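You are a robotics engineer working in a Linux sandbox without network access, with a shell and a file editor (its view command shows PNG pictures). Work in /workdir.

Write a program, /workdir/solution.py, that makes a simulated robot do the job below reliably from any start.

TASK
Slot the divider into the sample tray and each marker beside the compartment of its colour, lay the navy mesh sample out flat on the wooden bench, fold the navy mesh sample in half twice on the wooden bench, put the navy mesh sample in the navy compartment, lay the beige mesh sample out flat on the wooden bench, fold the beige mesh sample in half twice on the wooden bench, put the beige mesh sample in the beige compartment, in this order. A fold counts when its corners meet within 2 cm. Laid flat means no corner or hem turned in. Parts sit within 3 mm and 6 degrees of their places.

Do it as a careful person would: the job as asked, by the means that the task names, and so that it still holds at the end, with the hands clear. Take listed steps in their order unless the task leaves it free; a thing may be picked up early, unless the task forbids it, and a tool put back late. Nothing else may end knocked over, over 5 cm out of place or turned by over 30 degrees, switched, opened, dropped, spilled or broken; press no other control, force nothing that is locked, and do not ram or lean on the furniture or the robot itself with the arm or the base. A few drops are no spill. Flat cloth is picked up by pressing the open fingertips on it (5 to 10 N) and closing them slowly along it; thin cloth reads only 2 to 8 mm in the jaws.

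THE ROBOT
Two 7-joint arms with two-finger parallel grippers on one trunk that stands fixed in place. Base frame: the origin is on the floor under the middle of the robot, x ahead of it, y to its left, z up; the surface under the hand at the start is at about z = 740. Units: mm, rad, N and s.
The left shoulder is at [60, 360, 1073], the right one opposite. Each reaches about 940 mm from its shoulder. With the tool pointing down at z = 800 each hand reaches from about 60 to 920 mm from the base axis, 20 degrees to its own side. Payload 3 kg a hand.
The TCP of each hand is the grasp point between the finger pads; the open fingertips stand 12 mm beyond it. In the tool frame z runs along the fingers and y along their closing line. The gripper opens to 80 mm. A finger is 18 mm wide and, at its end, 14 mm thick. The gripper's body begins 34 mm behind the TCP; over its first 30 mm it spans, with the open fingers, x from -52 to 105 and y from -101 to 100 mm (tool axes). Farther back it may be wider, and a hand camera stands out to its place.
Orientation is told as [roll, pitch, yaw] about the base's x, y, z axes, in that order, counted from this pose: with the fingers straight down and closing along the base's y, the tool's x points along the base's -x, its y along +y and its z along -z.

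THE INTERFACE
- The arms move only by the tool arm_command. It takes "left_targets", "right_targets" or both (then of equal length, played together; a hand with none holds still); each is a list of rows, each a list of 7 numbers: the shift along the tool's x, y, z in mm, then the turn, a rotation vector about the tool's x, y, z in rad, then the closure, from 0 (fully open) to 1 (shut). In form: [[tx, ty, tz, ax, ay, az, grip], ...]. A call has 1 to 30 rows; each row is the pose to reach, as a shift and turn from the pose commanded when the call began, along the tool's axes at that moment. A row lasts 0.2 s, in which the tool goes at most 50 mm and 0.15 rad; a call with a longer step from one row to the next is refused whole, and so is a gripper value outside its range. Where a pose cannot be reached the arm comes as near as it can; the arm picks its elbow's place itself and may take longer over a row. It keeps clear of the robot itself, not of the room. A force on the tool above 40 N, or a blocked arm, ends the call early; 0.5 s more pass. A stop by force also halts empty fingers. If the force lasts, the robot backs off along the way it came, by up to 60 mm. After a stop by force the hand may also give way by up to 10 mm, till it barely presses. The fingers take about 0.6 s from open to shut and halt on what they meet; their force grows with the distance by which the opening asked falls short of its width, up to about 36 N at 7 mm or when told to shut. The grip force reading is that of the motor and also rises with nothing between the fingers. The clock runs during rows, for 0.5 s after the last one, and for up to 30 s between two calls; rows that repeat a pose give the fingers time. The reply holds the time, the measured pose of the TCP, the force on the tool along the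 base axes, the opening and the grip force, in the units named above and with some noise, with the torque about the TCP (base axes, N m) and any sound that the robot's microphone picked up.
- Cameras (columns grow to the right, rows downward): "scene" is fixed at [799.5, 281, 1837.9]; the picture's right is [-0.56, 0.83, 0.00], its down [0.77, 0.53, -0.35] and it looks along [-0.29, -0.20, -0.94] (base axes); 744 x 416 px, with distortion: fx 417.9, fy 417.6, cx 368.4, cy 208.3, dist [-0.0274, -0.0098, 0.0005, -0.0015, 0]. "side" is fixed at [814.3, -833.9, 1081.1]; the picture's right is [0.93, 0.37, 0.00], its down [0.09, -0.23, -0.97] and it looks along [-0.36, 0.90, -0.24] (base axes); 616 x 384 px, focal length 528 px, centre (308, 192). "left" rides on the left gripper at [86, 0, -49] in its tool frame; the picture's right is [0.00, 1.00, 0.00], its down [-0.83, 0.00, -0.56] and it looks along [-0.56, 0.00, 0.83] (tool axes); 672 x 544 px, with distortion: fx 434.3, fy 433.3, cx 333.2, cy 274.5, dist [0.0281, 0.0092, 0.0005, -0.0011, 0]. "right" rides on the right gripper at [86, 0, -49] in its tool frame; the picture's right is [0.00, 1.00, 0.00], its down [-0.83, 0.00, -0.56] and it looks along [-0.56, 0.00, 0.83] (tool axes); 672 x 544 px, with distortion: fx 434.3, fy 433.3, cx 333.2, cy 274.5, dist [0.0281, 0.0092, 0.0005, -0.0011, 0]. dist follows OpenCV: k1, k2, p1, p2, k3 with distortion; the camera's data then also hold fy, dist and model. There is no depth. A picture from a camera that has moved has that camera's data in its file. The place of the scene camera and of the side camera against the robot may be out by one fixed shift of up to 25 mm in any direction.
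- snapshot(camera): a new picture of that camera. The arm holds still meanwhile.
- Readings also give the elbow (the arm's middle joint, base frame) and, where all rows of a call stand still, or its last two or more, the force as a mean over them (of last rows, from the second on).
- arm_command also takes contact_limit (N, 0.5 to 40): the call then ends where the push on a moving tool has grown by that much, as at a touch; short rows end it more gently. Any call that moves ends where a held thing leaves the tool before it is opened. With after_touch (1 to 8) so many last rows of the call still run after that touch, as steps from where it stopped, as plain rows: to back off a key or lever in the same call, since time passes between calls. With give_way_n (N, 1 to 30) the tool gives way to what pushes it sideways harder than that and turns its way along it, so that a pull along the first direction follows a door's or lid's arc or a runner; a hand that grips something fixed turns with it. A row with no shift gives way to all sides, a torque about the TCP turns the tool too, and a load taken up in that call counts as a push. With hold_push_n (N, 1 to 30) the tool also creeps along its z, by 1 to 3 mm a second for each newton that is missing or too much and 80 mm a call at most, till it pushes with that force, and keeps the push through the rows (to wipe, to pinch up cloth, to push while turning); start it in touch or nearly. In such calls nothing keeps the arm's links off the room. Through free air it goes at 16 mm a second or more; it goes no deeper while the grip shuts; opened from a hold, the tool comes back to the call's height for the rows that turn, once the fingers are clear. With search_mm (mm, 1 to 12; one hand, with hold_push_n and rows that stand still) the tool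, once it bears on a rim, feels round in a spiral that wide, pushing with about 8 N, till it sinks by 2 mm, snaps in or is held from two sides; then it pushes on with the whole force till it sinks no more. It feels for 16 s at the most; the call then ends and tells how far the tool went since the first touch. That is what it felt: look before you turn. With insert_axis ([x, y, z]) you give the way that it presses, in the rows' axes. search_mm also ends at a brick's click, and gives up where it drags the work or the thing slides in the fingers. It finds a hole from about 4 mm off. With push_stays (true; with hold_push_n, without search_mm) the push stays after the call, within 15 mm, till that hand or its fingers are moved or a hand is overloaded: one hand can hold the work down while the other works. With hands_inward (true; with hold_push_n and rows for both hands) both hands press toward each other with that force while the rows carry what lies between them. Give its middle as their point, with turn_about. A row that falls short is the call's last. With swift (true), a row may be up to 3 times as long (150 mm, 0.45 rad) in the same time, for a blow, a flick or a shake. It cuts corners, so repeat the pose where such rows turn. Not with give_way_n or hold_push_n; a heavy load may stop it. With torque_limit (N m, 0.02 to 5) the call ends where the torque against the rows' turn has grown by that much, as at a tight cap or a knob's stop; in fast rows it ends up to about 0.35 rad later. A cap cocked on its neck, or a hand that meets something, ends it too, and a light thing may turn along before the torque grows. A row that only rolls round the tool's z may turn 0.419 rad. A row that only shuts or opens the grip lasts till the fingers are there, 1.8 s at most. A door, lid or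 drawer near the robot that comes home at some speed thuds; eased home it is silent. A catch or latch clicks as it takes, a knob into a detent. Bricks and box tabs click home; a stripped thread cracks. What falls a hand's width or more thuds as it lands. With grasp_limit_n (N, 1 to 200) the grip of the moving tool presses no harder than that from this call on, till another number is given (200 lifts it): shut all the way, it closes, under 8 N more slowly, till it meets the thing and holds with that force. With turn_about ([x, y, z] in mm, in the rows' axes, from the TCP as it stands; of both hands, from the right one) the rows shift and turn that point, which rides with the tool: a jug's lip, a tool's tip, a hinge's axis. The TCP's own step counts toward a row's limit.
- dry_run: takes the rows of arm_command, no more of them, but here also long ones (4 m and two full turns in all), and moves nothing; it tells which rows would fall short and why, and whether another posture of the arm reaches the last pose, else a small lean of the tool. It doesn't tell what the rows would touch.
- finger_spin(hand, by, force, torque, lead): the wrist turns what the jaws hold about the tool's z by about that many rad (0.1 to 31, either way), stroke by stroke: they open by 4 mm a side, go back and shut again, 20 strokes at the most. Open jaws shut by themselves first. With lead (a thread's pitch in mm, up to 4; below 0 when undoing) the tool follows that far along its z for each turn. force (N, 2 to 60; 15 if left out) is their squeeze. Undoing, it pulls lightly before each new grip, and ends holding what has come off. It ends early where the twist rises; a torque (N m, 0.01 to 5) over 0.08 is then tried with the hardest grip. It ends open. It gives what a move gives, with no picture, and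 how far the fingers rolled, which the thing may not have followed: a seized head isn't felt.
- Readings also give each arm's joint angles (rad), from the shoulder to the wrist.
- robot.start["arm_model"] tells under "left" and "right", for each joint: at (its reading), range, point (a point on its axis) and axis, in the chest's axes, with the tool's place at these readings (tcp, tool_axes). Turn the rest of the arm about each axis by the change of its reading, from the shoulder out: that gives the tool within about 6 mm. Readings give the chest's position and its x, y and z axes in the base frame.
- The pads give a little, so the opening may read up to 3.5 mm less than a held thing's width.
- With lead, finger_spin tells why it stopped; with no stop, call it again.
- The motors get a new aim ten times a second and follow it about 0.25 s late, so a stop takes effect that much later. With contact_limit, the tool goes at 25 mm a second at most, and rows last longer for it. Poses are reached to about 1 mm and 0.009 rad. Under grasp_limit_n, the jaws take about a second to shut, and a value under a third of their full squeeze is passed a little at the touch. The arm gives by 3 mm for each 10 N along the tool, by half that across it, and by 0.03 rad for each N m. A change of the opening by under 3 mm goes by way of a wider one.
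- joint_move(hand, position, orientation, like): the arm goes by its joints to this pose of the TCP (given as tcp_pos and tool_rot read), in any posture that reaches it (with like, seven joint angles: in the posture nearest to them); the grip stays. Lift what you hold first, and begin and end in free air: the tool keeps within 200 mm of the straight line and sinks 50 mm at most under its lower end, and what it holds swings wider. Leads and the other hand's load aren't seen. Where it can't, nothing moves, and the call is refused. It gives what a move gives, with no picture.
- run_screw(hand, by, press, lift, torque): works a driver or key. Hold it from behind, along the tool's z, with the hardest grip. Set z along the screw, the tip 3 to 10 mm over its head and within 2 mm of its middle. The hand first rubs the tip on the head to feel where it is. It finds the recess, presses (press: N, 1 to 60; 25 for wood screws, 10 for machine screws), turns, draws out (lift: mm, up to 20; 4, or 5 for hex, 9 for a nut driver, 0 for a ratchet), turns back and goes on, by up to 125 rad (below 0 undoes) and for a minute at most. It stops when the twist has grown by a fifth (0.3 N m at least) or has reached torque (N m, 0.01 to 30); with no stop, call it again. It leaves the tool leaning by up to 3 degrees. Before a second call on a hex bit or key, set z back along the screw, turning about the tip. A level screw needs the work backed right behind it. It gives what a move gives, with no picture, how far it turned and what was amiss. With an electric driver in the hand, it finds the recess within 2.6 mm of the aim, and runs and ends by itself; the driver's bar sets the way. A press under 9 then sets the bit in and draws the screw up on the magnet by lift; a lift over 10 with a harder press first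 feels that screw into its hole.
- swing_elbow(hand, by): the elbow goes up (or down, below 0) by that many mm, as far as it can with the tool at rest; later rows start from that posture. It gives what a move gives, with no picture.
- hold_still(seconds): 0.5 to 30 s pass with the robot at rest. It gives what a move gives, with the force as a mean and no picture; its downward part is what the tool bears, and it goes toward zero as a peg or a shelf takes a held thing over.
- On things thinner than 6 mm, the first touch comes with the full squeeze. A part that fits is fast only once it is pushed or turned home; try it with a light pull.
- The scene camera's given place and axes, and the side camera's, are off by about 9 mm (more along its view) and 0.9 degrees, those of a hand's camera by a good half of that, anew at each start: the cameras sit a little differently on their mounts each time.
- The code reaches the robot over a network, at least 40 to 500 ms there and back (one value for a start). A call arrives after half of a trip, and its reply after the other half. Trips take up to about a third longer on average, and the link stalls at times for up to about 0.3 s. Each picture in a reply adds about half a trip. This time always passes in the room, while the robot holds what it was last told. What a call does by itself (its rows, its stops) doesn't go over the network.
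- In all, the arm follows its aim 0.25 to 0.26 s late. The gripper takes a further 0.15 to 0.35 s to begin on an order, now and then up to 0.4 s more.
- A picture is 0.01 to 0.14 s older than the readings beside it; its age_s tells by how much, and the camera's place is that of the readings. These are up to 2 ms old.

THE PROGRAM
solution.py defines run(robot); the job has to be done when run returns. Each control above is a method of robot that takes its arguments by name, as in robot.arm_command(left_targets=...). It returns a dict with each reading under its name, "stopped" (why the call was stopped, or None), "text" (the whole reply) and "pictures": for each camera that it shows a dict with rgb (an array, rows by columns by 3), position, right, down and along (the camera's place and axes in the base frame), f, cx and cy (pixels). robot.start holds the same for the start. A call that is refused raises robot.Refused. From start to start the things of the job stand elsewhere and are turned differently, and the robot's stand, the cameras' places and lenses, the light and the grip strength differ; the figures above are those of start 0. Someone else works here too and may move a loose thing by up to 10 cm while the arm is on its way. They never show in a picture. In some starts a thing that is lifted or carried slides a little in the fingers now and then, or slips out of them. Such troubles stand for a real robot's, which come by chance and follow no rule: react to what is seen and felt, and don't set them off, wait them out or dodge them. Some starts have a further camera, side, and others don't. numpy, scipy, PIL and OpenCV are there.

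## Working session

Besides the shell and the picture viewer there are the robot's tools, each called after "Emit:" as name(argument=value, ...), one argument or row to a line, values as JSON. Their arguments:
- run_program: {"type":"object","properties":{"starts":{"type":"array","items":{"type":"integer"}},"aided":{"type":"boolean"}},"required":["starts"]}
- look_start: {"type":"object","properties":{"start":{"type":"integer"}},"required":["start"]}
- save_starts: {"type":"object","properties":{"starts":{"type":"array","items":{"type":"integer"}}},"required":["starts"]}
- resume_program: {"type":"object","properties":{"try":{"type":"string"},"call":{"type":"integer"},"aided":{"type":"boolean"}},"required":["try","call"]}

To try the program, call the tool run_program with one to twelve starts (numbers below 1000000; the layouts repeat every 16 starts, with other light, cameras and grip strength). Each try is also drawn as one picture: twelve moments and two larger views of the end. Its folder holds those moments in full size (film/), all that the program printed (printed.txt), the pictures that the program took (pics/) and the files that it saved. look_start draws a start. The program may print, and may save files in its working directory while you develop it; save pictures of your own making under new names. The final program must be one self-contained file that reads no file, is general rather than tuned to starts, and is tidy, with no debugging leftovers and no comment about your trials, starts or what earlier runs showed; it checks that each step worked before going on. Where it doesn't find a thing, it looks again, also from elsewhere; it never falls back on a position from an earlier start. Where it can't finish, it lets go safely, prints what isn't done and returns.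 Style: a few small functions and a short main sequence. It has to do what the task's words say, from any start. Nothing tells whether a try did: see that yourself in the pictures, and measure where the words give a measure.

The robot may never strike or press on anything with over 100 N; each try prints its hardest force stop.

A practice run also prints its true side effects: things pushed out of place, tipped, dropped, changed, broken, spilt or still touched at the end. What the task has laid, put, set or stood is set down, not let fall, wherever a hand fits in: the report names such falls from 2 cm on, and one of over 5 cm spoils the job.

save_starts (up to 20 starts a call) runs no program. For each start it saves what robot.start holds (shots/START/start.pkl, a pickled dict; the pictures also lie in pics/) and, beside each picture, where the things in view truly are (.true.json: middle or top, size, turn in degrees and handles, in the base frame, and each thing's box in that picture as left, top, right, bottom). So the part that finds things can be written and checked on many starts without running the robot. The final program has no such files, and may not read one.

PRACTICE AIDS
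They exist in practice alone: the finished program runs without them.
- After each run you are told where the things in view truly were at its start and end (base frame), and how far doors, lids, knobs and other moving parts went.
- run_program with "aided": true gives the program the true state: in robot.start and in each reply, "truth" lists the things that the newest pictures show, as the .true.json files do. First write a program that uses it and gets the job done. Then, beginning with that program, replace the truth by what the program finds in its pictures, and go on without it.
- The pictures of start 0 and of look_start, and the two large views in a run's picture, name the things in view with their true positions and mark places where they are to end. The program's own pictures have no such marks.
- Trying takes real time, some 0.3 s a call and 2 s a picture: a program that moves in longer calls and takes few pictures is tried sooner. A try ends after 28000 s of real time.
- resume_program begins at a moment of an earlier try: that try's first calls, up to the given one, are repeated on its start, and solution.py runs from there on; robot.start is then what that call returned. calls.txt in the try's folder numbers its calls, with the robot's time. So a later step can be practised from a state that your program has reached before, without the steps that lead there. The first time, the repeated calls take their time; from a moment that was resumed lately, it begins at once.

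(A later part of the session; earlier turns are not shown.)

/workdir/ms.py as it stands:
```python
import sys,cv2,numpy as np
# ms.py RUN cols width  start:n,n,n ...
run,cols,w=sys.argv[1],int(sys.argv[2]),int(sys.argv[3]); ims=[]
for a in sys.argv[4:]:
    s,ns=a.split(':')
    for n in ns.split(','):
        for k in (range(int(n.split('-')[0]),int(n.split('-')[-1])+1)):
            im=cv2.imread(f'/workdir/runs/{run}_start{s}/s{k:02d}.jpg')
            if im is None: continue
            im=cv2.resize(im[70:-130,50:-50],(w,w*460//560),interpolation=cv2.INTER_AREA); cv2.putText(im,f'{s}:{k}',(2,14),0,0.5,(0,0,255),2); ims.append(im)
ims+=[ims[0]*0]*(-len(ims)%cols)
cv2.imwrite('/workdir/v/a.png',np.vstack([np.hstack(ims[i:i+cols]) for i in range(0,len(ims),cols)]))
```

```bash
cd /workdir && for s in 407 427; do grep -E "^(see|lay|taut|drag|pinched|HIGH|still|RIGID|zone)" runs/052_start$s/log.txt | cut -c1-130; done; python3 ms.py 052 7 270 407:1-10 427:1-11
```

```text
RIGID 924.478
zone 312.862 1.274 0.0
see s01 navy 55477 True [437.0, 298.0] 274 257 128.4 [120, 64] 
lay wide 0 0
still right [1.21, 0.2]
pinched [8.9, 6.6] [[480.0, 402.0, 758.0], [413.0, 168.0, 755.0]] 6 0
taut True 243.898 374.7
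see s02 navy 66262 True [560.0, 27.0] 445 250 90.8 [120, 60] 
lay thread 0 9
pinched [7.0, 7.4] [[538.0, 99.0, 759.0], [648.0, -91.0, 759.0]] 4 1
taut True 220.092 229.8
see s03 navy 52763 True [587.0, 37.0] 432 203 88.2 [57, 115] 
lay wide 0 0
still left [0.84, 4.0]
pinched [4.6, 4.9] [[537.0, 82.0, 755.0], [621.0, -134.0, 757.0]] 6 0
taut True 231.427 255.101
see s04 navy 81154 False [543.0, -7.0] 381 290 12.5 [120, 120] 
see s05 navy 81609 False [547.0, -11.0] 387 299 12.5 [120] 
lay wide 0 511
still left [0.48, 2.66]
pinched [4.2, 0.1] [[692.0, 123.0, 755.0], [378.0, 14.0, 758.0]] 6 0
see s06 navy 81196 False [546.0, -11.0] 388 297 10.9 [120] 
lay wide 0 382
still left [1.06, 0.95]
pinched [4.4, 6.0] [[694.0, 113.0, 756.0], [408.0, -16.0, 759.0]] 6 0
taut True 314.618 349.201
see s07 navy 74797 True [611.0, -24.0] 394 277 102.3 [120, 120] 
lay slide
see s08 navy 73754 True [548.0, 38.0] 396 277 90.0 [120, 120] 
lay hem -1 0
still left [2.73, 0.87]
still right [0.83, 2.79]
pinched [4.5, 4.3] [[431.0, 166.0, 755.0], [433.0, -107.0, 756.0]] 6 1
taut True 272.806 278.802
see s09 navy 111152 True [520.0, 5.0] 383 302 90.2 [120, 120, 120] 
lay hem -1 0
still left [0.6, 0.37]
still right [0.95, 1.05]
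pinched [4.8, 4.6] [[385.0, 138.0, 755.0], [385.0, -132.0, 756.0]] 6 1
taut True 269.7 280.0
see s10 navy 111631 True [517.0, 3.0] 384 302 89.5 [120, 120, 120] 
lay hem -1 0
still left [0.21, 0.29]
still right [1.22, 0.87]
pinched [4.8, 5.7] [[384.0, 135.0, 755.0], [380.0, -136.0, 755.0]] 6 1
taut True 271.229 278.7
see s11 navy 112897 True [514.0, -0.0] 380 301 89.6 [120, 120, 120, 120] FLAT
RIGID 572.511
zone 313.277 -17.955 0.0
see s01 navy 55387 True [438.0, 301.0] 274 258 128.6 [120, 56] 
lay wide 0 0
still right [1.21, 1.33]
pinched [4.7, 6.7] [[482.0, 383.0, 758.0], [412.0, 172.0, 756.0]] 6 0
taut True 222.055 362.404
see s02 navy 64538 True [569.0, 49.0] 472 238 89.9 [120, 52, 58] 
lay thread 0 25
pinched [0.0, 4.6] [[515.0, 90.0, 758.0], [637.0, -95.0, 758.0]] 4 1
see s03 navy 64976 True [566.0, 49.0] 466 240 90.5 [120, 55, 58] 
lay wide 0 0
still right [1.17, 0.91]
pinched [8.6, 4.3] [[639.0, 191.0, 758.0], [497.0, -46.0, 755.0]] 6 0
taut True 275.547 280.309
see s04 navy 45558 True [563.0, 44.0] 367 236 82.7 [] 
lay wide 0 0
pinched [8.2, 4.6] [[619.0, 160.0, 759.0], [588.0, -106.0, 757.0]] 6 0
taut True 268.251 307.906
see s05 navy 42426 True [636.0, 6.0] 427 188 73.2 [120] 
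lay wide 0 0
still right [4.87, 20.16]
see s06 navy 42468 True [632.0, 5.0] 428 188 73.7 [120] 
lay wide 0 0
pinched [4.1, 3.5] [[651.0, 95.0, 764.0], [587.0, -121.0, 758.0]] 6 0
taut True 224.938 275.501
see s07 navy 39414 True [597.0, 16.0] 363 170 95.9 [76] 
lay drag 0 0
drag left False [524.77, 117.25, 760.59] [520.28, -162.95, 768.0]
still left [2.29, 0.75]
pinched [5.2] [[537.0, 102.0, 755.0]] 6 1
see s08 navy 74127 True [518.0, 37.0] 384 297 135.4 [120, 76] 
lay wide 0 0
still left [0.12, 1.21]
still right [0.43, 0.16]
pinched [5.3, 4.2] [[660.0, -0.0, 755.0], [525.0, -157.0, 756.0]] 6 0
taut True 207.006 244.9
see s09 navy 101174 False [498.0, 21.0] 352 312 4.6 [120, 120, 120] 
see s10 navy 101354 True [496.0, 19.0] 357 310 4.7 [120, 120, 120, 120] 
lay slide
see s11 navy 107093 True [518.0, -7.0] 372 303 78.4 [120, 120, 120] 
lay hem -1 0
still left [3.0, 0.6]
still right [1.05, 1.35]
pinched [4.5, 4.2] [[416.0, 150.0, 755.0], [360.0, -109.0, 756.0]] 6 1
taut True 265.11 277.7
see s12 navy 111683 True [523.0, -18.0] 378 301 90.6 [120, 120, 120, 120] FLAT
still left [0.36, 1.12]
still right [1.23, 0.91]
pinched [4.2, 4.3] [[387.0, 115.0, 756.0], [391.0, -154.0, 755.0]] 6 0
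```

View /workdir/v/a.png

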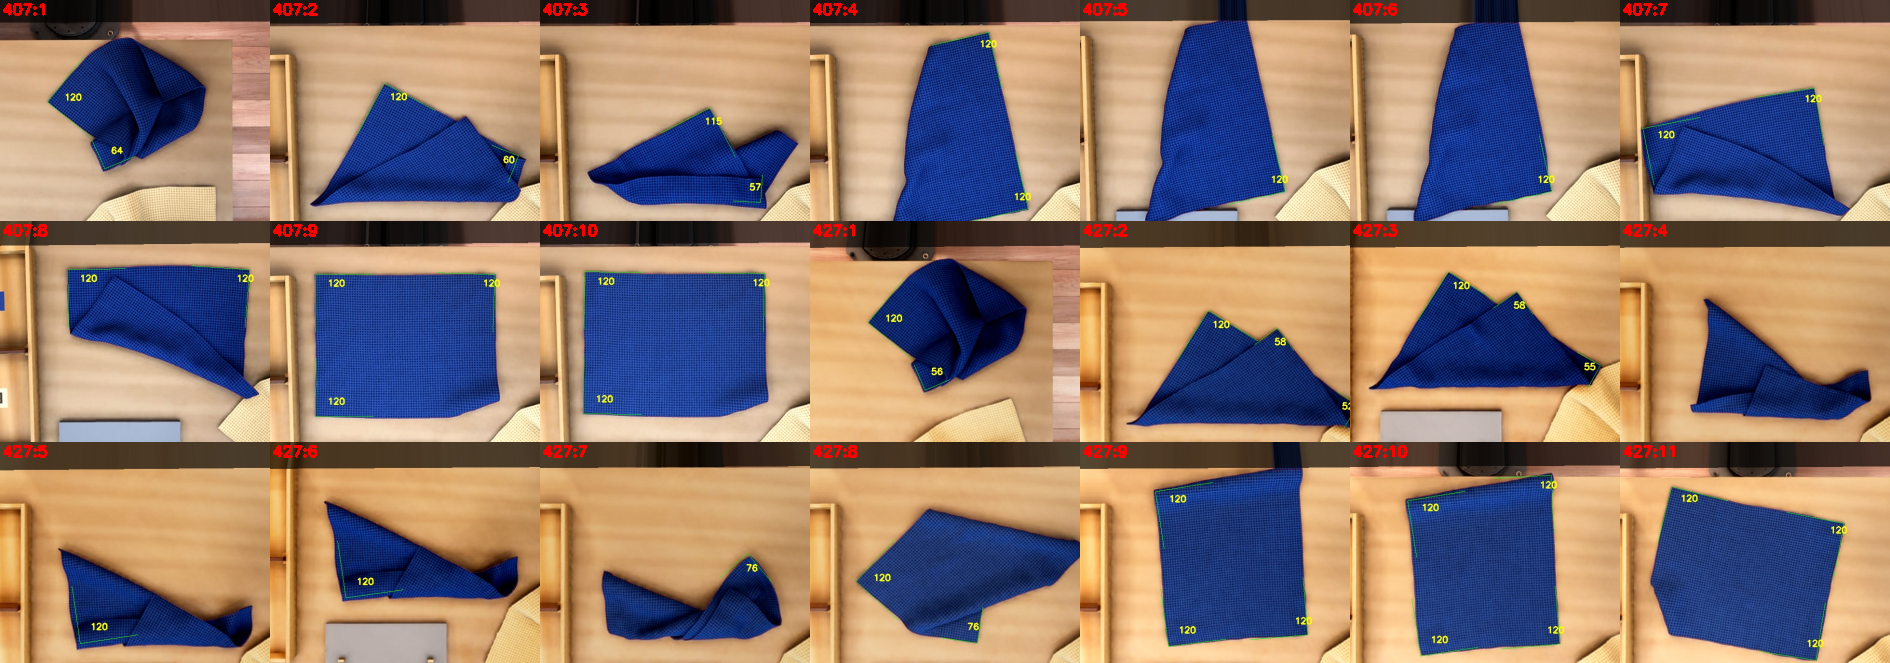

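```bash
cd /workdir && for s in 407 442; do echo == $s; sed -n '1,/RIGID/p' runs/052_start$s/log.txt | grep -vE "^  #" | cut -c1-150; done; cat lib/50_cell.py
```

```text
== 407
tray_in 0.6 0.9
tray [602.41, -399.2, 740.0] 0.227 [0.9, 0.87, 0.88, 0.89]
left lens [0.21, -0.17, -0.7, -0.52, -0.34, 0.67] 0.84
divider 5 [0.94, 0.93, 0.83]
navy 5 [1.01, 0.99]
beige 5 [0.91]
found navy [664.13, -65.36, 762.07] [-0.0, 0.0, 1.0]
found beige [716.69, 60.92, 765.63] [0.26, -0.03, 0.97]
found divider [812.72, -49.26, 767.51] [-0.0, 0.0, 1.0]
plan divider [60.0, 0.0, 9.0] [0.0, 0.0, -1.0] 0.0
last look 0.512 [-0.22, 1.39, -0.78]
tray_near 0.87 [0.09, 0.2, 0.0]
felt divider [1.0, 1.0] -4.016 [-1.99, 3.14, 15.6] [3.1, -2.2, 1.0]
left to go divider {} [-1.79, 2.94, 2.7]
left to go divider {} [-1.69, 2.74, 1.5]
pressed divider 0.2
pressed divider 0.6
tray_near 0.91 [-1.26, 5.04, 0.0]
seated divider 0.829 [[0.98, 0.37], [0.98, -0.18]]
navy 5 [1.03]
beige 5 [0.95]
found beige [717.03, 61.28, 765.73] [0.25, -0.03, 0.97]
found navy [664.46, -64.84, 761.74] [-0.0, -0.0, 1.0]
plan navy [0.0, 0.0, 12.0] [0.0, 0.0, -1.0] 0.0
last look 0.783 [-1.04, 1.16, 0.27]
tray_near 0.84 [-1.57, 0.19, 0.0]
felt navy [1, 1] -3.382 [-2.11, 2.57, 6.0] [2.8, -2.4, 0.6]
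left to go navy {} [-1.91, 2.37, -0.2]
pressed navy 0.4
beige 5 [0.92]
found beige [717.15, 60.71, 765.99] [0.25, -0.04, 0.97]
plan beige [0.0, 0.0, 12.0] [0.0, 0.0, -1.0] 0.0
last look 0.779 [-0.75, 0.3, 0.2]
beige 5 [1.08, 0.78]
found beige [623.74, 48.16, 746.11] [0.0, -1.0, -0.0]
free [0.0, 0.0, 0.0] 154.156
rearrange beige [0.0, -11.0, 13.0] [0.0, 0.93, -0.37] 0.0 [0.0, -0.16, 0.99]
last look 0.917 [1.07, -1.1, 0.72]
beige 5 [0.86]
found beige [528.04, -69.8, 759.94] [-0.0, 0.0, 1.0]
plan beige [0.0, 0.0, 12.0] [0.0, 0.0, -1.0] 0.0
last look 0.709 [-0.57, -0.63, 1.41]
tray_near 0.77 [-1.48, 0.62, 0.0]
felt beige [1, 1] 5.718 [-2.49, 2.3, 17.2] [3.5, -3.0, 0.6]
left to go beige {} [-2.19, 2.8, 10.4]
left to go beige {} [-1.99, 3.5, 9.5]
tray_near 0.79 [-3.25, 2.84, 0.0]
felt beige [-1, -1] 6.718 [1.6, -2.95, 16.7] [0.5, 5.4, 2.0]
left to go beige {} [1.8, -3.25, 9.1]
left to go beige {} [1.9, -3.25, 9.0]
left to go beige {'search_mm': 3} [4.3, -1.55, 8.6]
tray_near 0.81 [2.87, -1.85, 0.0]
felt beige [1, 1] 6.018 [-2.1, 2.51, 15.5] [3.1, -3.8, 1.1]
left to go beige {} [-1.9, 2.11, 9.4]
left to go beige {} [-1.9, 2.11, 9.3]
left to go beige {'search_mm': 3} [-2.2, 4.51, 8.7]
left to go beige {'search_mm': 3} [-2.4, 5.21, 8.8]
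free [-10.0, 0.0, 0.0] 172.0
beige 5 [0.86]
found beige [517.49, -62.98, 760.76] [0.0, -0.0, 1.0]
plan beige [0.0, 0.0, 12.0] [0.0, 0.0, -1.0] 0.0
last look 0.78 [-0.59, 1.39, 0.98]
tray_near 0.81 [-4.08, 6.71, 0.0]
felt beige [1, 1] 5.018 [-1.29, 1.19, 17.1] [3.9, -2.6, 0.1]
left to go beige {} [-0.69, 1.79, 10.5]
left to go beige {} [-0.69, 2.19, 10.2]
tray_near 0.81 [-3.14, 1.96, 0.0]
felt beige [-1, -1] 6.018 [2.75, -1.18, 15.2] [-0.6, 2.5, -0.3]
left to go beige {} [2.85, -1.38, 8.9]
left to go beige {} [2.85, -1.48, 8.8]
left to go beige {'search_mm': 3} [2.35, -0.48, 8.8]
tray_near 0.81 [0.42, 0.08, 0.0]
felt beige [1, 1] 5.818 [-1.83, 2.68, 15.4] [2.9, -1.8, 1.5]
left to go beige {} [-1.53, 2.48, 9.1]
left to go beige {} [-1.53, 2.38, 9.0]
left to go beige {'search_mm': 3} [0.87, 5.08, 8.6]
left to go beige {'search_mm': 3} [0.97, 7.48, 8.7]
free [0.0, 0.0, 0.0] 170.857
beige 5 [0.87]
found beige [517.29, -54.47, 760.6] [-0.0, -0.0, 1.0]
plan beige [0.0, 0.0, 12.0] [0.0, 0.0, -1.0] 0.0
last look 0.747 [-0.28, 1.06, 0.52]
tray_near 0.84 [-0.79, 7.44, 0.0]
felt beige [1, 1] -3.782 [-2.06, 3.37, 5.0] [2.4, -1.7, 1.4]
left to go beige {} [-1.66, 3.27, -0.3]
pressed beige 0.4
RIGID 924.478
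== 442
tray_in 0.6 0.9
tray [552.51, -351.37, 740.0] 0.153 [0.9, 0.9, 0.89, 0.87]
left lens [-0.53, 0.53, -0.72, -2.63, -1.13, 0.13] 0.85
divider 5 [0.91, 0.89, 0.81]
navy 5 [1.01]
beige 5 [0.94]
found navy [713.09, -120.47, 770.18] [0.0, -0.0, 1.0]
found beige [620.32, 31.74, 760.09] [0.0, 0.0, 1.0]
found divider [767.54, -9.87, 765.3] [0.0, 0.0, 1.0]
plan divider [-45.0, 0.0, 9.0] [0.0, 0.0, -1.0] 0.0
last look 0.562 [-0.77, 1.53, -1.6]
tray_near 0.9 [0.85, -0.42, 0.0]
felt divider [-1.0, 1.0] -5.666 [-1.82, -2.35, 14.4] [2.7, 3.0, 1.4]
left to go divider {} [-1.52, -2.35, 3.7]
left to go divider {} [-1.82, -2.45, -1.8]
pressed divider 0.2
pressed divider 0.0
tray_near 0.91 [-1.29, -1.35, 0.0]
seated divider 0.807 [[0.05, 0.69], [0.04, -0.33]]
navy 5 [1.02]
beige 5 [0.94]
found beige [619.91, 31.69, 760.25] [-0.0, 0.0, 1.0]
found navy [713.48, -120.55, 770.28] [-0.0, -0.0, 1.0]
plan navy [0.0, 0.0, 12.0] [0.0, 0.0, -1.0] 0.0
last look 0.797 [-0.12, 0.42, 0.18]
tray_near 0.77 [-0.88, 1.14, 0.0]
felt navy [1, 1] 4.718 [-3.06, 3.1, 11.1] [1.1, -4.9, 2.4]
left to go navy {} [-2.96, 3.4, 10.8]
left to go navy {} [-2.86, 3.6, 10.6]
tray_near 0.77 [-2.14, 4.85, 0.0]
felt navy [-1, -1] 6.218 [2.39, -2.65, 15.6] [-1.3, 2.7, 1.6]
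left to go navy {} [2.29, -2.55, 9.0]
left to go navy {} [2.29, -2.65, 9.0]
left to go navy {'search_mm': 3} [-1.41, -1.95, 8.8]
tray_near 0.74 [-2.46, -1.23, 0.0]
felt navy [1, 1] 5.618 [-1.17, 3.96, 14.8] [1.1, -2.7, -0.9]
left to go navy {} [-1.17, 3.86, 8.9]
left to go navy {} [-1.17, 3.86, 8.9]
left to go navy {'search_mm': 3} [-4.07, 6.56, 8.7]
left to go navy {'search_mm': 3} [-9.87, 7.56, 8.8]
free [-70.0, 0.0, 0.0] 140.698
navy 5 [1.1]
beige 5 [0.82]
found beige [620.7, 32.24, 759.8] [-0.0, -0.0, 1.0]
found navy [359.52, -132.47, 746.92] [-0.0, -1.0, 0.0]
free [0.0, 0.0, 0.0] 147.363
rearrange navy [-0.0, -11.0, 13.0] [0.0, 0.71, -0.71] 0.0 [0.0, -0.16, 0.99]
last look 0.955 [-0.67, 0.84, -0.15]
navy 5 [1.01]
beige 5 [0.84]
found beige [620.8, 32.32, 759.73] [0.0, -0.0, 1.0]
found navy [476.08, -19.67, 760.92] [0.0, -0.0, 1.0]
plan navy [0.0, 0.0, 12.0] [0.0, 0.0, -1.0] 0.0
last look 0.782 [0.8, 0.25, 0.53]
tray_near 0.89 [-14.35, 9.96, 0.0]
felt navy [1, 1] -2.082 [-1.81, 3.52, 6.3] [-0.6, -3.3, 1.4]
left to go navy {} [-1.91, 3.62, 0.9]
pressed navy 0.1
beige 5 [0.96]
found beige [620.65, 31.89, 759.6] [0.0, -0.0, 1.0]
plan beige [0.0, 0.0, 12.0] [0.0, 0.0, -1.0] 0.0
last look 0.737 [0.5, 0.34, 1.33]
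tray_near 0.81 [-0.98, 1.02, 0.0]
felt beige [1, 1] -4.082 [-2.89, 2.65, 4.4] [2.0, -2.3, 0.8]
left to go beige {} [-2.49, 2.65, -1.8]
pressed beige 0.2
RIGID 793.47
# ---------------------------------------------------------------- fitting out the tray

# A marker's and the divider's way into the slot: shifts of the lowest corner along and across it, pitch and roll.
ENTRY = np.array([[(-4, -3.5, .12, .22), (-4, 1, .12, .22), (-4, 2.5, .12, 0), (3, 2.5, .12, 0), (3.5, 2.5, 0, 0)],
                  [(-3, -2.5, .05, .3), (3, -2.5, .05, .3), (3, -2.5, -.02, .3), (3, 1.5, -.02, .3), (3, 2.5, 0, 0)]])


class Cell:
    """The robot at the bench, with what it has seen of the tray and the parts."""

    def __init__(self, robot):
        self.arms = Arms(robot)
        self.tray = None
        self.parts = {}
        self.last_seen = {}
        self.misses = []

    def survey_tray(self):
        """Finds the tray and, from several sides of it, how the right camera sits on its mount."""
        arms = self.arms
        arms.park("left")
        for x, y in ((600, -330), (600, 50), (560, -700), (600, -330)):
            view = arms.look("right", vec(x, y, BENCH), 620, 0.42)
            pose = view and tray_in(view)
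            if not pose:
                continue
            views = [view] + [arms.look("right", pose[0], *how) for how in ((480, 0.2, 0), (380, 0.3, 1.57), (420, 0.4, -0.9))]
            views = [view for view in views if view]
            seeds = [TRAY.fit([view], *TRAY.hunt([view], pose[0][None], pose[1][None], [10, 10, 6, .02, .02, .03]),
                              range(6), signed=True) for view in views]
            self.tray = TRAY.fit(views, at(pose[0], BENCH), yawed(bearing(pose[1][:, 0])), [0, 1, 5],
                                 [arms.lens["right"]], True, seeds)
            log('tray', self.tray[0], np.degrees(bearing(self.tray[1][:, 0])), [round(float(TRAY.score([view], *self.tray)), 2) for view in views])
            if len(views) > 2 and min(TRAY.score([view], *self.tray) for view in views) > 0.5:
                return
            arms.lens["right"][:] = 0
        raise Trouble("the tray was not found")

    def survey_left(self):
        """Finds, from the tray, how the left camera sits on its mount."""
        arms = self.arms
        arms.park("right")
        for how in ((560, 0.6, -1.2), (620, 0.7, -1.0), (520, 0.7, -1.4)):
            view = arms.look("left", self.tray[0] + [0, 60, 0], *how)
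            if view:
                seed = TRAY.hunt([view], self.tray[0][None], self.tray[1][None], [10, 10, 6, .02, .02, .03])
                TRAY.fit([view], *self.tray, [], [arms.lens["left"]], True, [TRAY.fit([view], *seed, range(6), signed=True)])
                log('left lens', arms.lens['left'] * [100, 100, 100, 1, 1, 1], TRAY.score([view], *self.tray))
                if TRAY.score([view], *self.tray) > 0.5:
                    break
                arms.lens["left"][:] = 0
        arms.park("left")

    def check_tray(self):
        """Looks where the tray stands now, and returns the picture."""
        for how in ((450, 0.2, 0.0), (560, 0.3, 1.2), (600, 0.4, -0.6)):
            view = self.arms.look("right", self.tray[0], *how)
            pose = view and (tray_near(view, *self.tray, 8) or tray_near(view, *self.tray, 120))
            if pose:
                self.tray = pose
                return view
        raise Trouble("the tray was lost from sight")

    def doubt(self, places):
        """What speaks against a part being at each place: the tray's wood is there, or a grasp there came to nothing."""
        inside = clearance(places, fixed_boxes(self.tray)[:4]) < 1.5
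        return inside + sum(0.1 * (np.linalg.norm(places - place, axis=-1) < 15) for place in self.misses)

    def find_parts(self, name, others):
        """Looks for a part, first where it was last, then all over the bench; notes the others seen with it."""
        first = at(self.last_seen.get(name, self.tray[0] + [130, 350, 0]), BENCH)
        spots = sorted(self.tray[0] + lattice((-120, 180), (-250, 50, 350, 650), [0]), key=lambda spot: span(spot, first))
        for k, spot in enumerate(([first] * 2 + spots) * 2):
            if k == 10:
                self.misses = []
            ways = ((450, 0.45, 0.3), (380, 0.5, 1.2), (420, 0.55, -0.4)) if k != 1 else ((300, 0.3, 0), (330, 0.4, 1.7), (330, 0.6, 0.7))
            views = [view for view in (self.arms.look("right", spot, *how) for how in ways) if view]
            for level in () if len(views) < 2 else (5,) if name == "divider" else (5, 27, 16):
                pose = search_part(views, name, spot, level, self.doubt, 0.64 + 0.1 * (level > 5) - 0.08 * (k >= 10))
                if pose:
                    found = {other: search_part(views, other, spot, 5, self.doubt, 0.66) for other in others}
                    for each, pose in {**found, name: pose}.items():
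                        if pose:
                            self.parts[each], self.last_seen[each] = pose, pose[0]
                            log('found', each, pose[0], pose[1][2], *truth(each, pose))
                    return views
        raise Trouble(f"the {NAME[name]} was not found")

    def obstacles(self, name):
        return fixed_boxes(self.tray) + [(*pose, SIZE[other]) for other, pose in self.parts.items() if other != name]

    def free_spot(self, room):
        """A bare place on the bench beside the tray."""
        wanted = at(self.tray[0] + [-70, 330, 0], BENCH)
        spots, view = grid(wanted, 120, 10), self.arms.look("right", wanted, 520, 0.1)
        if view is None:
            raise Trouble("no place to put a part down is in view")
        spot = spots[np.argmax(np.minimum(view.room_at(spots), room) - 0.1 * np.linalg.norm(spots - wanted, axis=1))]
        log('free', spot - wanted, view.room_at(spots).max())
        return spot

    def holds(self, hand, grasp):
        return abs(self.arms.width(hand) - grasp.width + 1) < 3

    def let_go(self, hand, gap):
        arms = self.arms
        arms.move(hand, gap=gap, rows=2)
        arms.glide({hand: [(arms.pos(hand) - arms.axes(hand)[:, 2] * 25,), (arms.pos(hand) - arms.axes(hand)[:, 2] * 25 + UP * 50,)]},
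                   step=15)

    def pick(self, name, grasp, views):
        """Takes a part up with the right hand, if a last look shows it still in its place."""
        arms, pose = self.arms, self.parts.pop(name)
        pos, axes = grasp.hand(pose, closed=False)
        arms.move("right", gap=80)
        if not arms.travel("right", pos - axes[:, 2] * 65, axes) and not arms.travel("right", pos + UP * 60, axes):
            return False
        view = arms.photo("right")
        self.misses.append(pose[0])
        nearby = BOX[name].hunt([view], pose[0][None], pose[1][None], [1, 1, 1, .01, .01, .01], 5)
        log('last look', BOX[name].score([view], *nearby), nearby[0] - pose[0])
        if BOX[name].score([view], *nearby) < 0.35 or np.linalg.norm(nearby[0] - pose[0]) > 7:
            return False
        pos, axes = grasp.hand(refine(views + [view], name, *pose), closed=False)
        arms.move("right", pos - axes[:, 2] * 32, axes, grasp.gap(), rows=4, step=12)
        arms.touch("right", pos, axes)
        if np.linalg.norm(pos - arms.pos("right")) < 8:
            arms.move("right", gap=0)
        if not self.holds("right", grasp):
            self.let_go("right", grasp.gap())
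            return False
        pos = arms.pos("right")
        # More than a newton hanging from the hand means that the part has caught on something.
        if arms.move("right", pos + UP * 16, step=4, contact_limit=6) and arms.weight("right") < 1.2:
            self.misses = []
            arms.move("right", pos + UP * 60, step=15)
            return self.holds("right", grasp)
        log('CAUGHT', arms.now['right_contact_force'])
        arms.touch("right", pos)
        self.let_go("right", grasp.gap())
        return False

    def bring(self, hand, name, grasp, goal, height):
        """Carries the held part to that height over a goal; tells whether it is there and still held."""
        arms = self.arms
        pos, axes = grasp.hand(goal)
        above = at(pos, max(pos[2] + 60, arms.pos(hand)[2]))
        done = arms.carry(hand, above, axes) and arms.move(hand, pos + UP * height, axes, step=15)
        self.last_seen[name] = arms.pos(hand) - arms.axes(hand) @ grasp.frame.T @ grasp.point
        return done and self.holds(hand, grasp)

    def put_down(self, hand, name, grasp, goal):
        if self.bring(hand, name, grasp, goal, 20):
            self.arms.touch(hand, grasp.hand(goal)[0] - UP * 12, limit=2.5)
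        self.let_go(hand, grasp.gap() + 8)

    def feel_in(self, name, grasp, goal, way):
        """Dips one corner of the held part into its slot, slides it up to the slot's walls and sets it straight."""
        arms, rim = self.arms, TRAY_HEIGHT - SLOT[name][2]

        def hand(signs, step, height):
            along, across, pitch, roll = step * np.tile(signs, 2)
            corner, axes = SIZE[name] * [*signs, -1] / 2, goal[1] @ spin([0, pitch, 0]) @ spin([-roll, 0, 0])
            return grasp.hand((goal[0] + goal[1] @ (corner + [along, across, height]) - axes @ corner, axes))

        def free(pos, axes):
            return clearance(pos + hand_points(grasp.width) @ axes.T, fixed_boxes(self.tray)).min() > 3 and arms.reaches("right", pos, axes)

        first, *steps = ENTRY[int(name == "divider")]
        near_end = np.sign(grasp.point[0]) or way
        signs = next((signs for signs in lattice([near_end, -near_end], [way, -way]) if free(*hand(signs, first, rim))), None)
        if signs is not None:
            arms.move("right", *hand(signs, first, rim + 14), step=15)
            arms.settle("right", *hand(signs, first, rim + 5))
            arms.move("right", *hand(signs, first, rim - 14), step=1.2, contact_limit=1.5)
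            height = (arms.pos("right") - hand(signs, first, 0)[0])[2]
            down = (-arms.axes("right")[2]).tolist()
            arms.glide({"right": [hand(signs, step, height) for step in steps]}, rows=6, hold_push_n=3.5, insert_axis=down)
            log('felt', name, signs, height - rim, arms.pos('right') - grasp.hand(goal)[0], arms.now['right_contact_force'])

    def insert(self, name, grasp, goal):
        """Feels the held part into its slot; if it will not go, the part is stood on the bench."""
        arms = self.arms
        for attempt, way in enumerate((1, -1, 1)):
            if not self.bring("right", name, grasp, goal, 75):
                return False
            pose = tray_near(arms.photo("right"), *self.tray, 8)
            self.tray = pose or self.tray
            if not pose:
                self.check_tray()
            centre, axes = seat(self.tray, name)
            goal = centre, axes @ yawed(np.pi * (axes[:, 0] @ goal[1][:, 0] < 0))
            if not self.bring("right", name, grasp, goal, 45):
                return False
            self.feel_in(name, grasp, goal, way)
            pos, axes = grasp.hand(goal)
            for search in ({}, {}, {"search_mm": 3}, {"search_mm": 3})[:2 + attempt]:
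                if arms.pos("right")[2] > pos[2] + 2 and self.holds("right", grasp):
                    arms.move("right", rows=10, hold_push_n=7, insert_axis=(-axes[2]).tolist(), **search)
                    log('left to go', name, search, arms.pos('right') - pos)
            if arms.pos("right")[2] < pos[2] + 4 or arms.touch("right", at(arms.pos("right"), pos[2] + 40), limit=12):
                self.let_go("right", grasp.width + 12)
                return True
        spot = self.free_spot(130)
        self.put_down("right", name, grasp, (spot + UP * SIZE[name][2] / 2, goal[1]))
        return False

    def press_home(self, name):
        """Presses on top of the slotted part with shut fingers; tells whether it is down on the tray's floor."""
        arms, (centre, axes) = self.arms, seat(self.tray, name)
        heights = []
        for shift in (85, -85) if name == "divider" else (0,):
            pos = centre + axes[:, 0] * shift + UP * (SIZE[name][2] / 2 + TIP)
            turn = tool(wrap(bearing(axes[:, 1]), np.pi))
            arms.move("right", gap=2)
            if not arms.carry("right", pos + UP * 45, turn):
                return False
            arms.move("right", pos + UP * 26, step=10)
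            arms.touch("right", pos - UP * 5, limit=10)
            heights.append(arms.pos("right")[2] - pos[2])
            log('pressed', name, heights[-1])
            arms.move("right", pos + UP * 45, step=15)
        return max(np.abs(heights)) < 2

    def looks_seated(self, name, view):
        """Whether a picture shows both ends of a part in their places."""
        centre, axes = seat(self.tray, name)
        box, guesses = Box(SIZE[name], SIZE[name][0] / 12), combine(grid(centre, 12, 3), yawed(np.arange(-8, 9) * 4 / SIZE[name][0]) @ axes)
        pose = box.hunt([view], *guesses, [1.5, 1.5, 0, 0, 0, 2 / SIZE[name][0]])
        ends = pose[0] - centre + np.outer([-1, 1], pose[1][:, 0] - axes[:, 0]) * SIZE[name][0] / 2
        log('seated', name, box.score([view], *pose), ends @ axes[:, :2])
        return box.score([view], *pose) > 0.3 and abs(ends @ axes[:, 1]).max() < 6

    def is_home(self, name):
        return self.press_home(name) and (name != "divider" or self.looks_seated(name, self.check_tray()))

    def hand_over(self, grasp, goal, spot):
        """The left hand takes the divider, which the right holds by its edges, and stands it on the bench."""
        arms = self.arms
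        if not self.bring("right", "divider", grasp, goal, 0):
            return
        approach, outward = vec(0, -1, -1) / np.sqrt(2) @ goal[1], -np.sign(grasp.point[0]) * np.eye(3)[0]
        second = Grasp(outward * 70 - approach * 9, np.c_[outward, np.cross(approach, outward), approach], 0, SIZE["divider"][1])
        pos, axes = second.hand(goal)
        arms.move("left", gap=45)
        if arms.travel("left", pos - axes[:, 2] * 90, axes):
            arms.move("left", pos - axes[:, 2] * 35, axes, step=15)
            arms.touch("left", pos, axes)
            arms.move("left", gap=0, rows=8)
        if self.holds("left", second):
            self.let_go("right", 60)
            arms.park("right")
            turn = spin([np.pi / 4, 0, 0]) @ goal[1]
            self.put_down("left", "divider", second, (spot + UP * SIZE["divider"][2] / 2, turn))
        else:
            self.let_go("left", 45)
            arms.park("left")
            self.put_down("right", "divider", grasp, (spot + UP * SIZE["divider"][1] / 2, spin([-np.pi / 4, 0, 0]) @ goal[1]))
        arms.park("left")

    def rearrange(self, name, views):
        """Moves a part to a bare place, and stands it up if that can be done."""
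        pose, size = self.parts[name], SIZE[name]
        spot, flat = self.free_spot(size[0] / 2 + 60), levelled(pose[1])
        turns = yawed(np.radians([0, 45, -45, 90, -90, 135, -135, 180]))
        choices = [[(spot + UP * (abs(turn[2]) @ size / 2), turn) for turn in turns @ spin([tilt, 0, 0])] for tilt in (0, 0.16, -0.16)]
        choices.append([(spot + UP * (abs(flat[2]) @ size / 2), turn) for turn in sorted(turns @ flat, key=lambda turn: -turn[1, 2])])
        passing = name == "divider" and abs(flat[2, 1]) > 0.5
        if passing:
            lying = yawed(-bearing(flat[:, 0])) @ flat
            choices = [[(vec(520, 0, BENCH + 150), spin([np.pi / 4, 0, 0]) @ turn @ lying) for turn in yawed(vec(0, np.pi))]]
        for goals in choices:
            plan = plan_transfer(self.arms, grasps(name, pose[1]), pose, goals, self.obstacles(name))
            if plan:
                log('rearrange', name, plan[0].point, plan[0].frame[:, 2], plan[0].skew, plan[1][1][2])
                if self.pick(name, plan[0], views):
                    self.hand_over(*plan, spot) if passing else self.put_down("right", name, *plan)
                return
        self.misses.append(pose[0])

    def slot(self, name, waiting):
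        """Puts a part into its slot; waiting names the parts that still stand about."""
        for _ in range(14):
            self.parts.pop(name, None)
            views = self.find_parts(name, waiting)
            pose, (centre, axes) = self.parts[name], seat(self.tray, name)
            plan, upright = None, abs(pose[1][2, 2]) > 0.8
            if upright and span(pose[0], centre) < 6 and pose[0][2] < centre[2] + 10 and self.is_home(name):
                break
            if upright:
                pose = self.parts[name] = pose[0], pose[1] * [1, np.sign(pose[1][2, 2]), np.sign(pose[1][2, 2])]
                thin = [grasp for grasp in grasps(name, pose[1]) if grasp.width == SIZE[name][1]]
                plan = plan_transfer(self.arms, thin, pose, [(centre, axes), (centre, axes @ yawed(np.pi))], self.obstacles(name))
            in_the_way = [other for other in waiting if other in self.parts and upright
                          and clearance(self.parts[other][0], [(*pose, SIZE[name])]) < 90]
            if plan:
                log('plan', name, plan[0].point, plan[0].frame[:, 2], plan[0].skew)
                if self.pick(name, plan[0], views) and self.insert(name, *plan) and self.is_home(name):
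                    break
            else:
                self.rearrange(min(in_the_way, key=lambda other: self.parts[other][0][1], default=name), views)
        else:
            raise Trouble(f"the {NAME[name]} would not go into its slot")
        self.parts[name] = seat(self.tray, name)

    def check_parts(self):
        """Makes sure that the parts still sit in their slots: by a look, and where that leaves a doubt by a touch."""
        view = self.check_tray()
        for name in NAME:
            if not self.looks_seated(name, view) and not self.press_home(name):
                self.slot(name, [])
```

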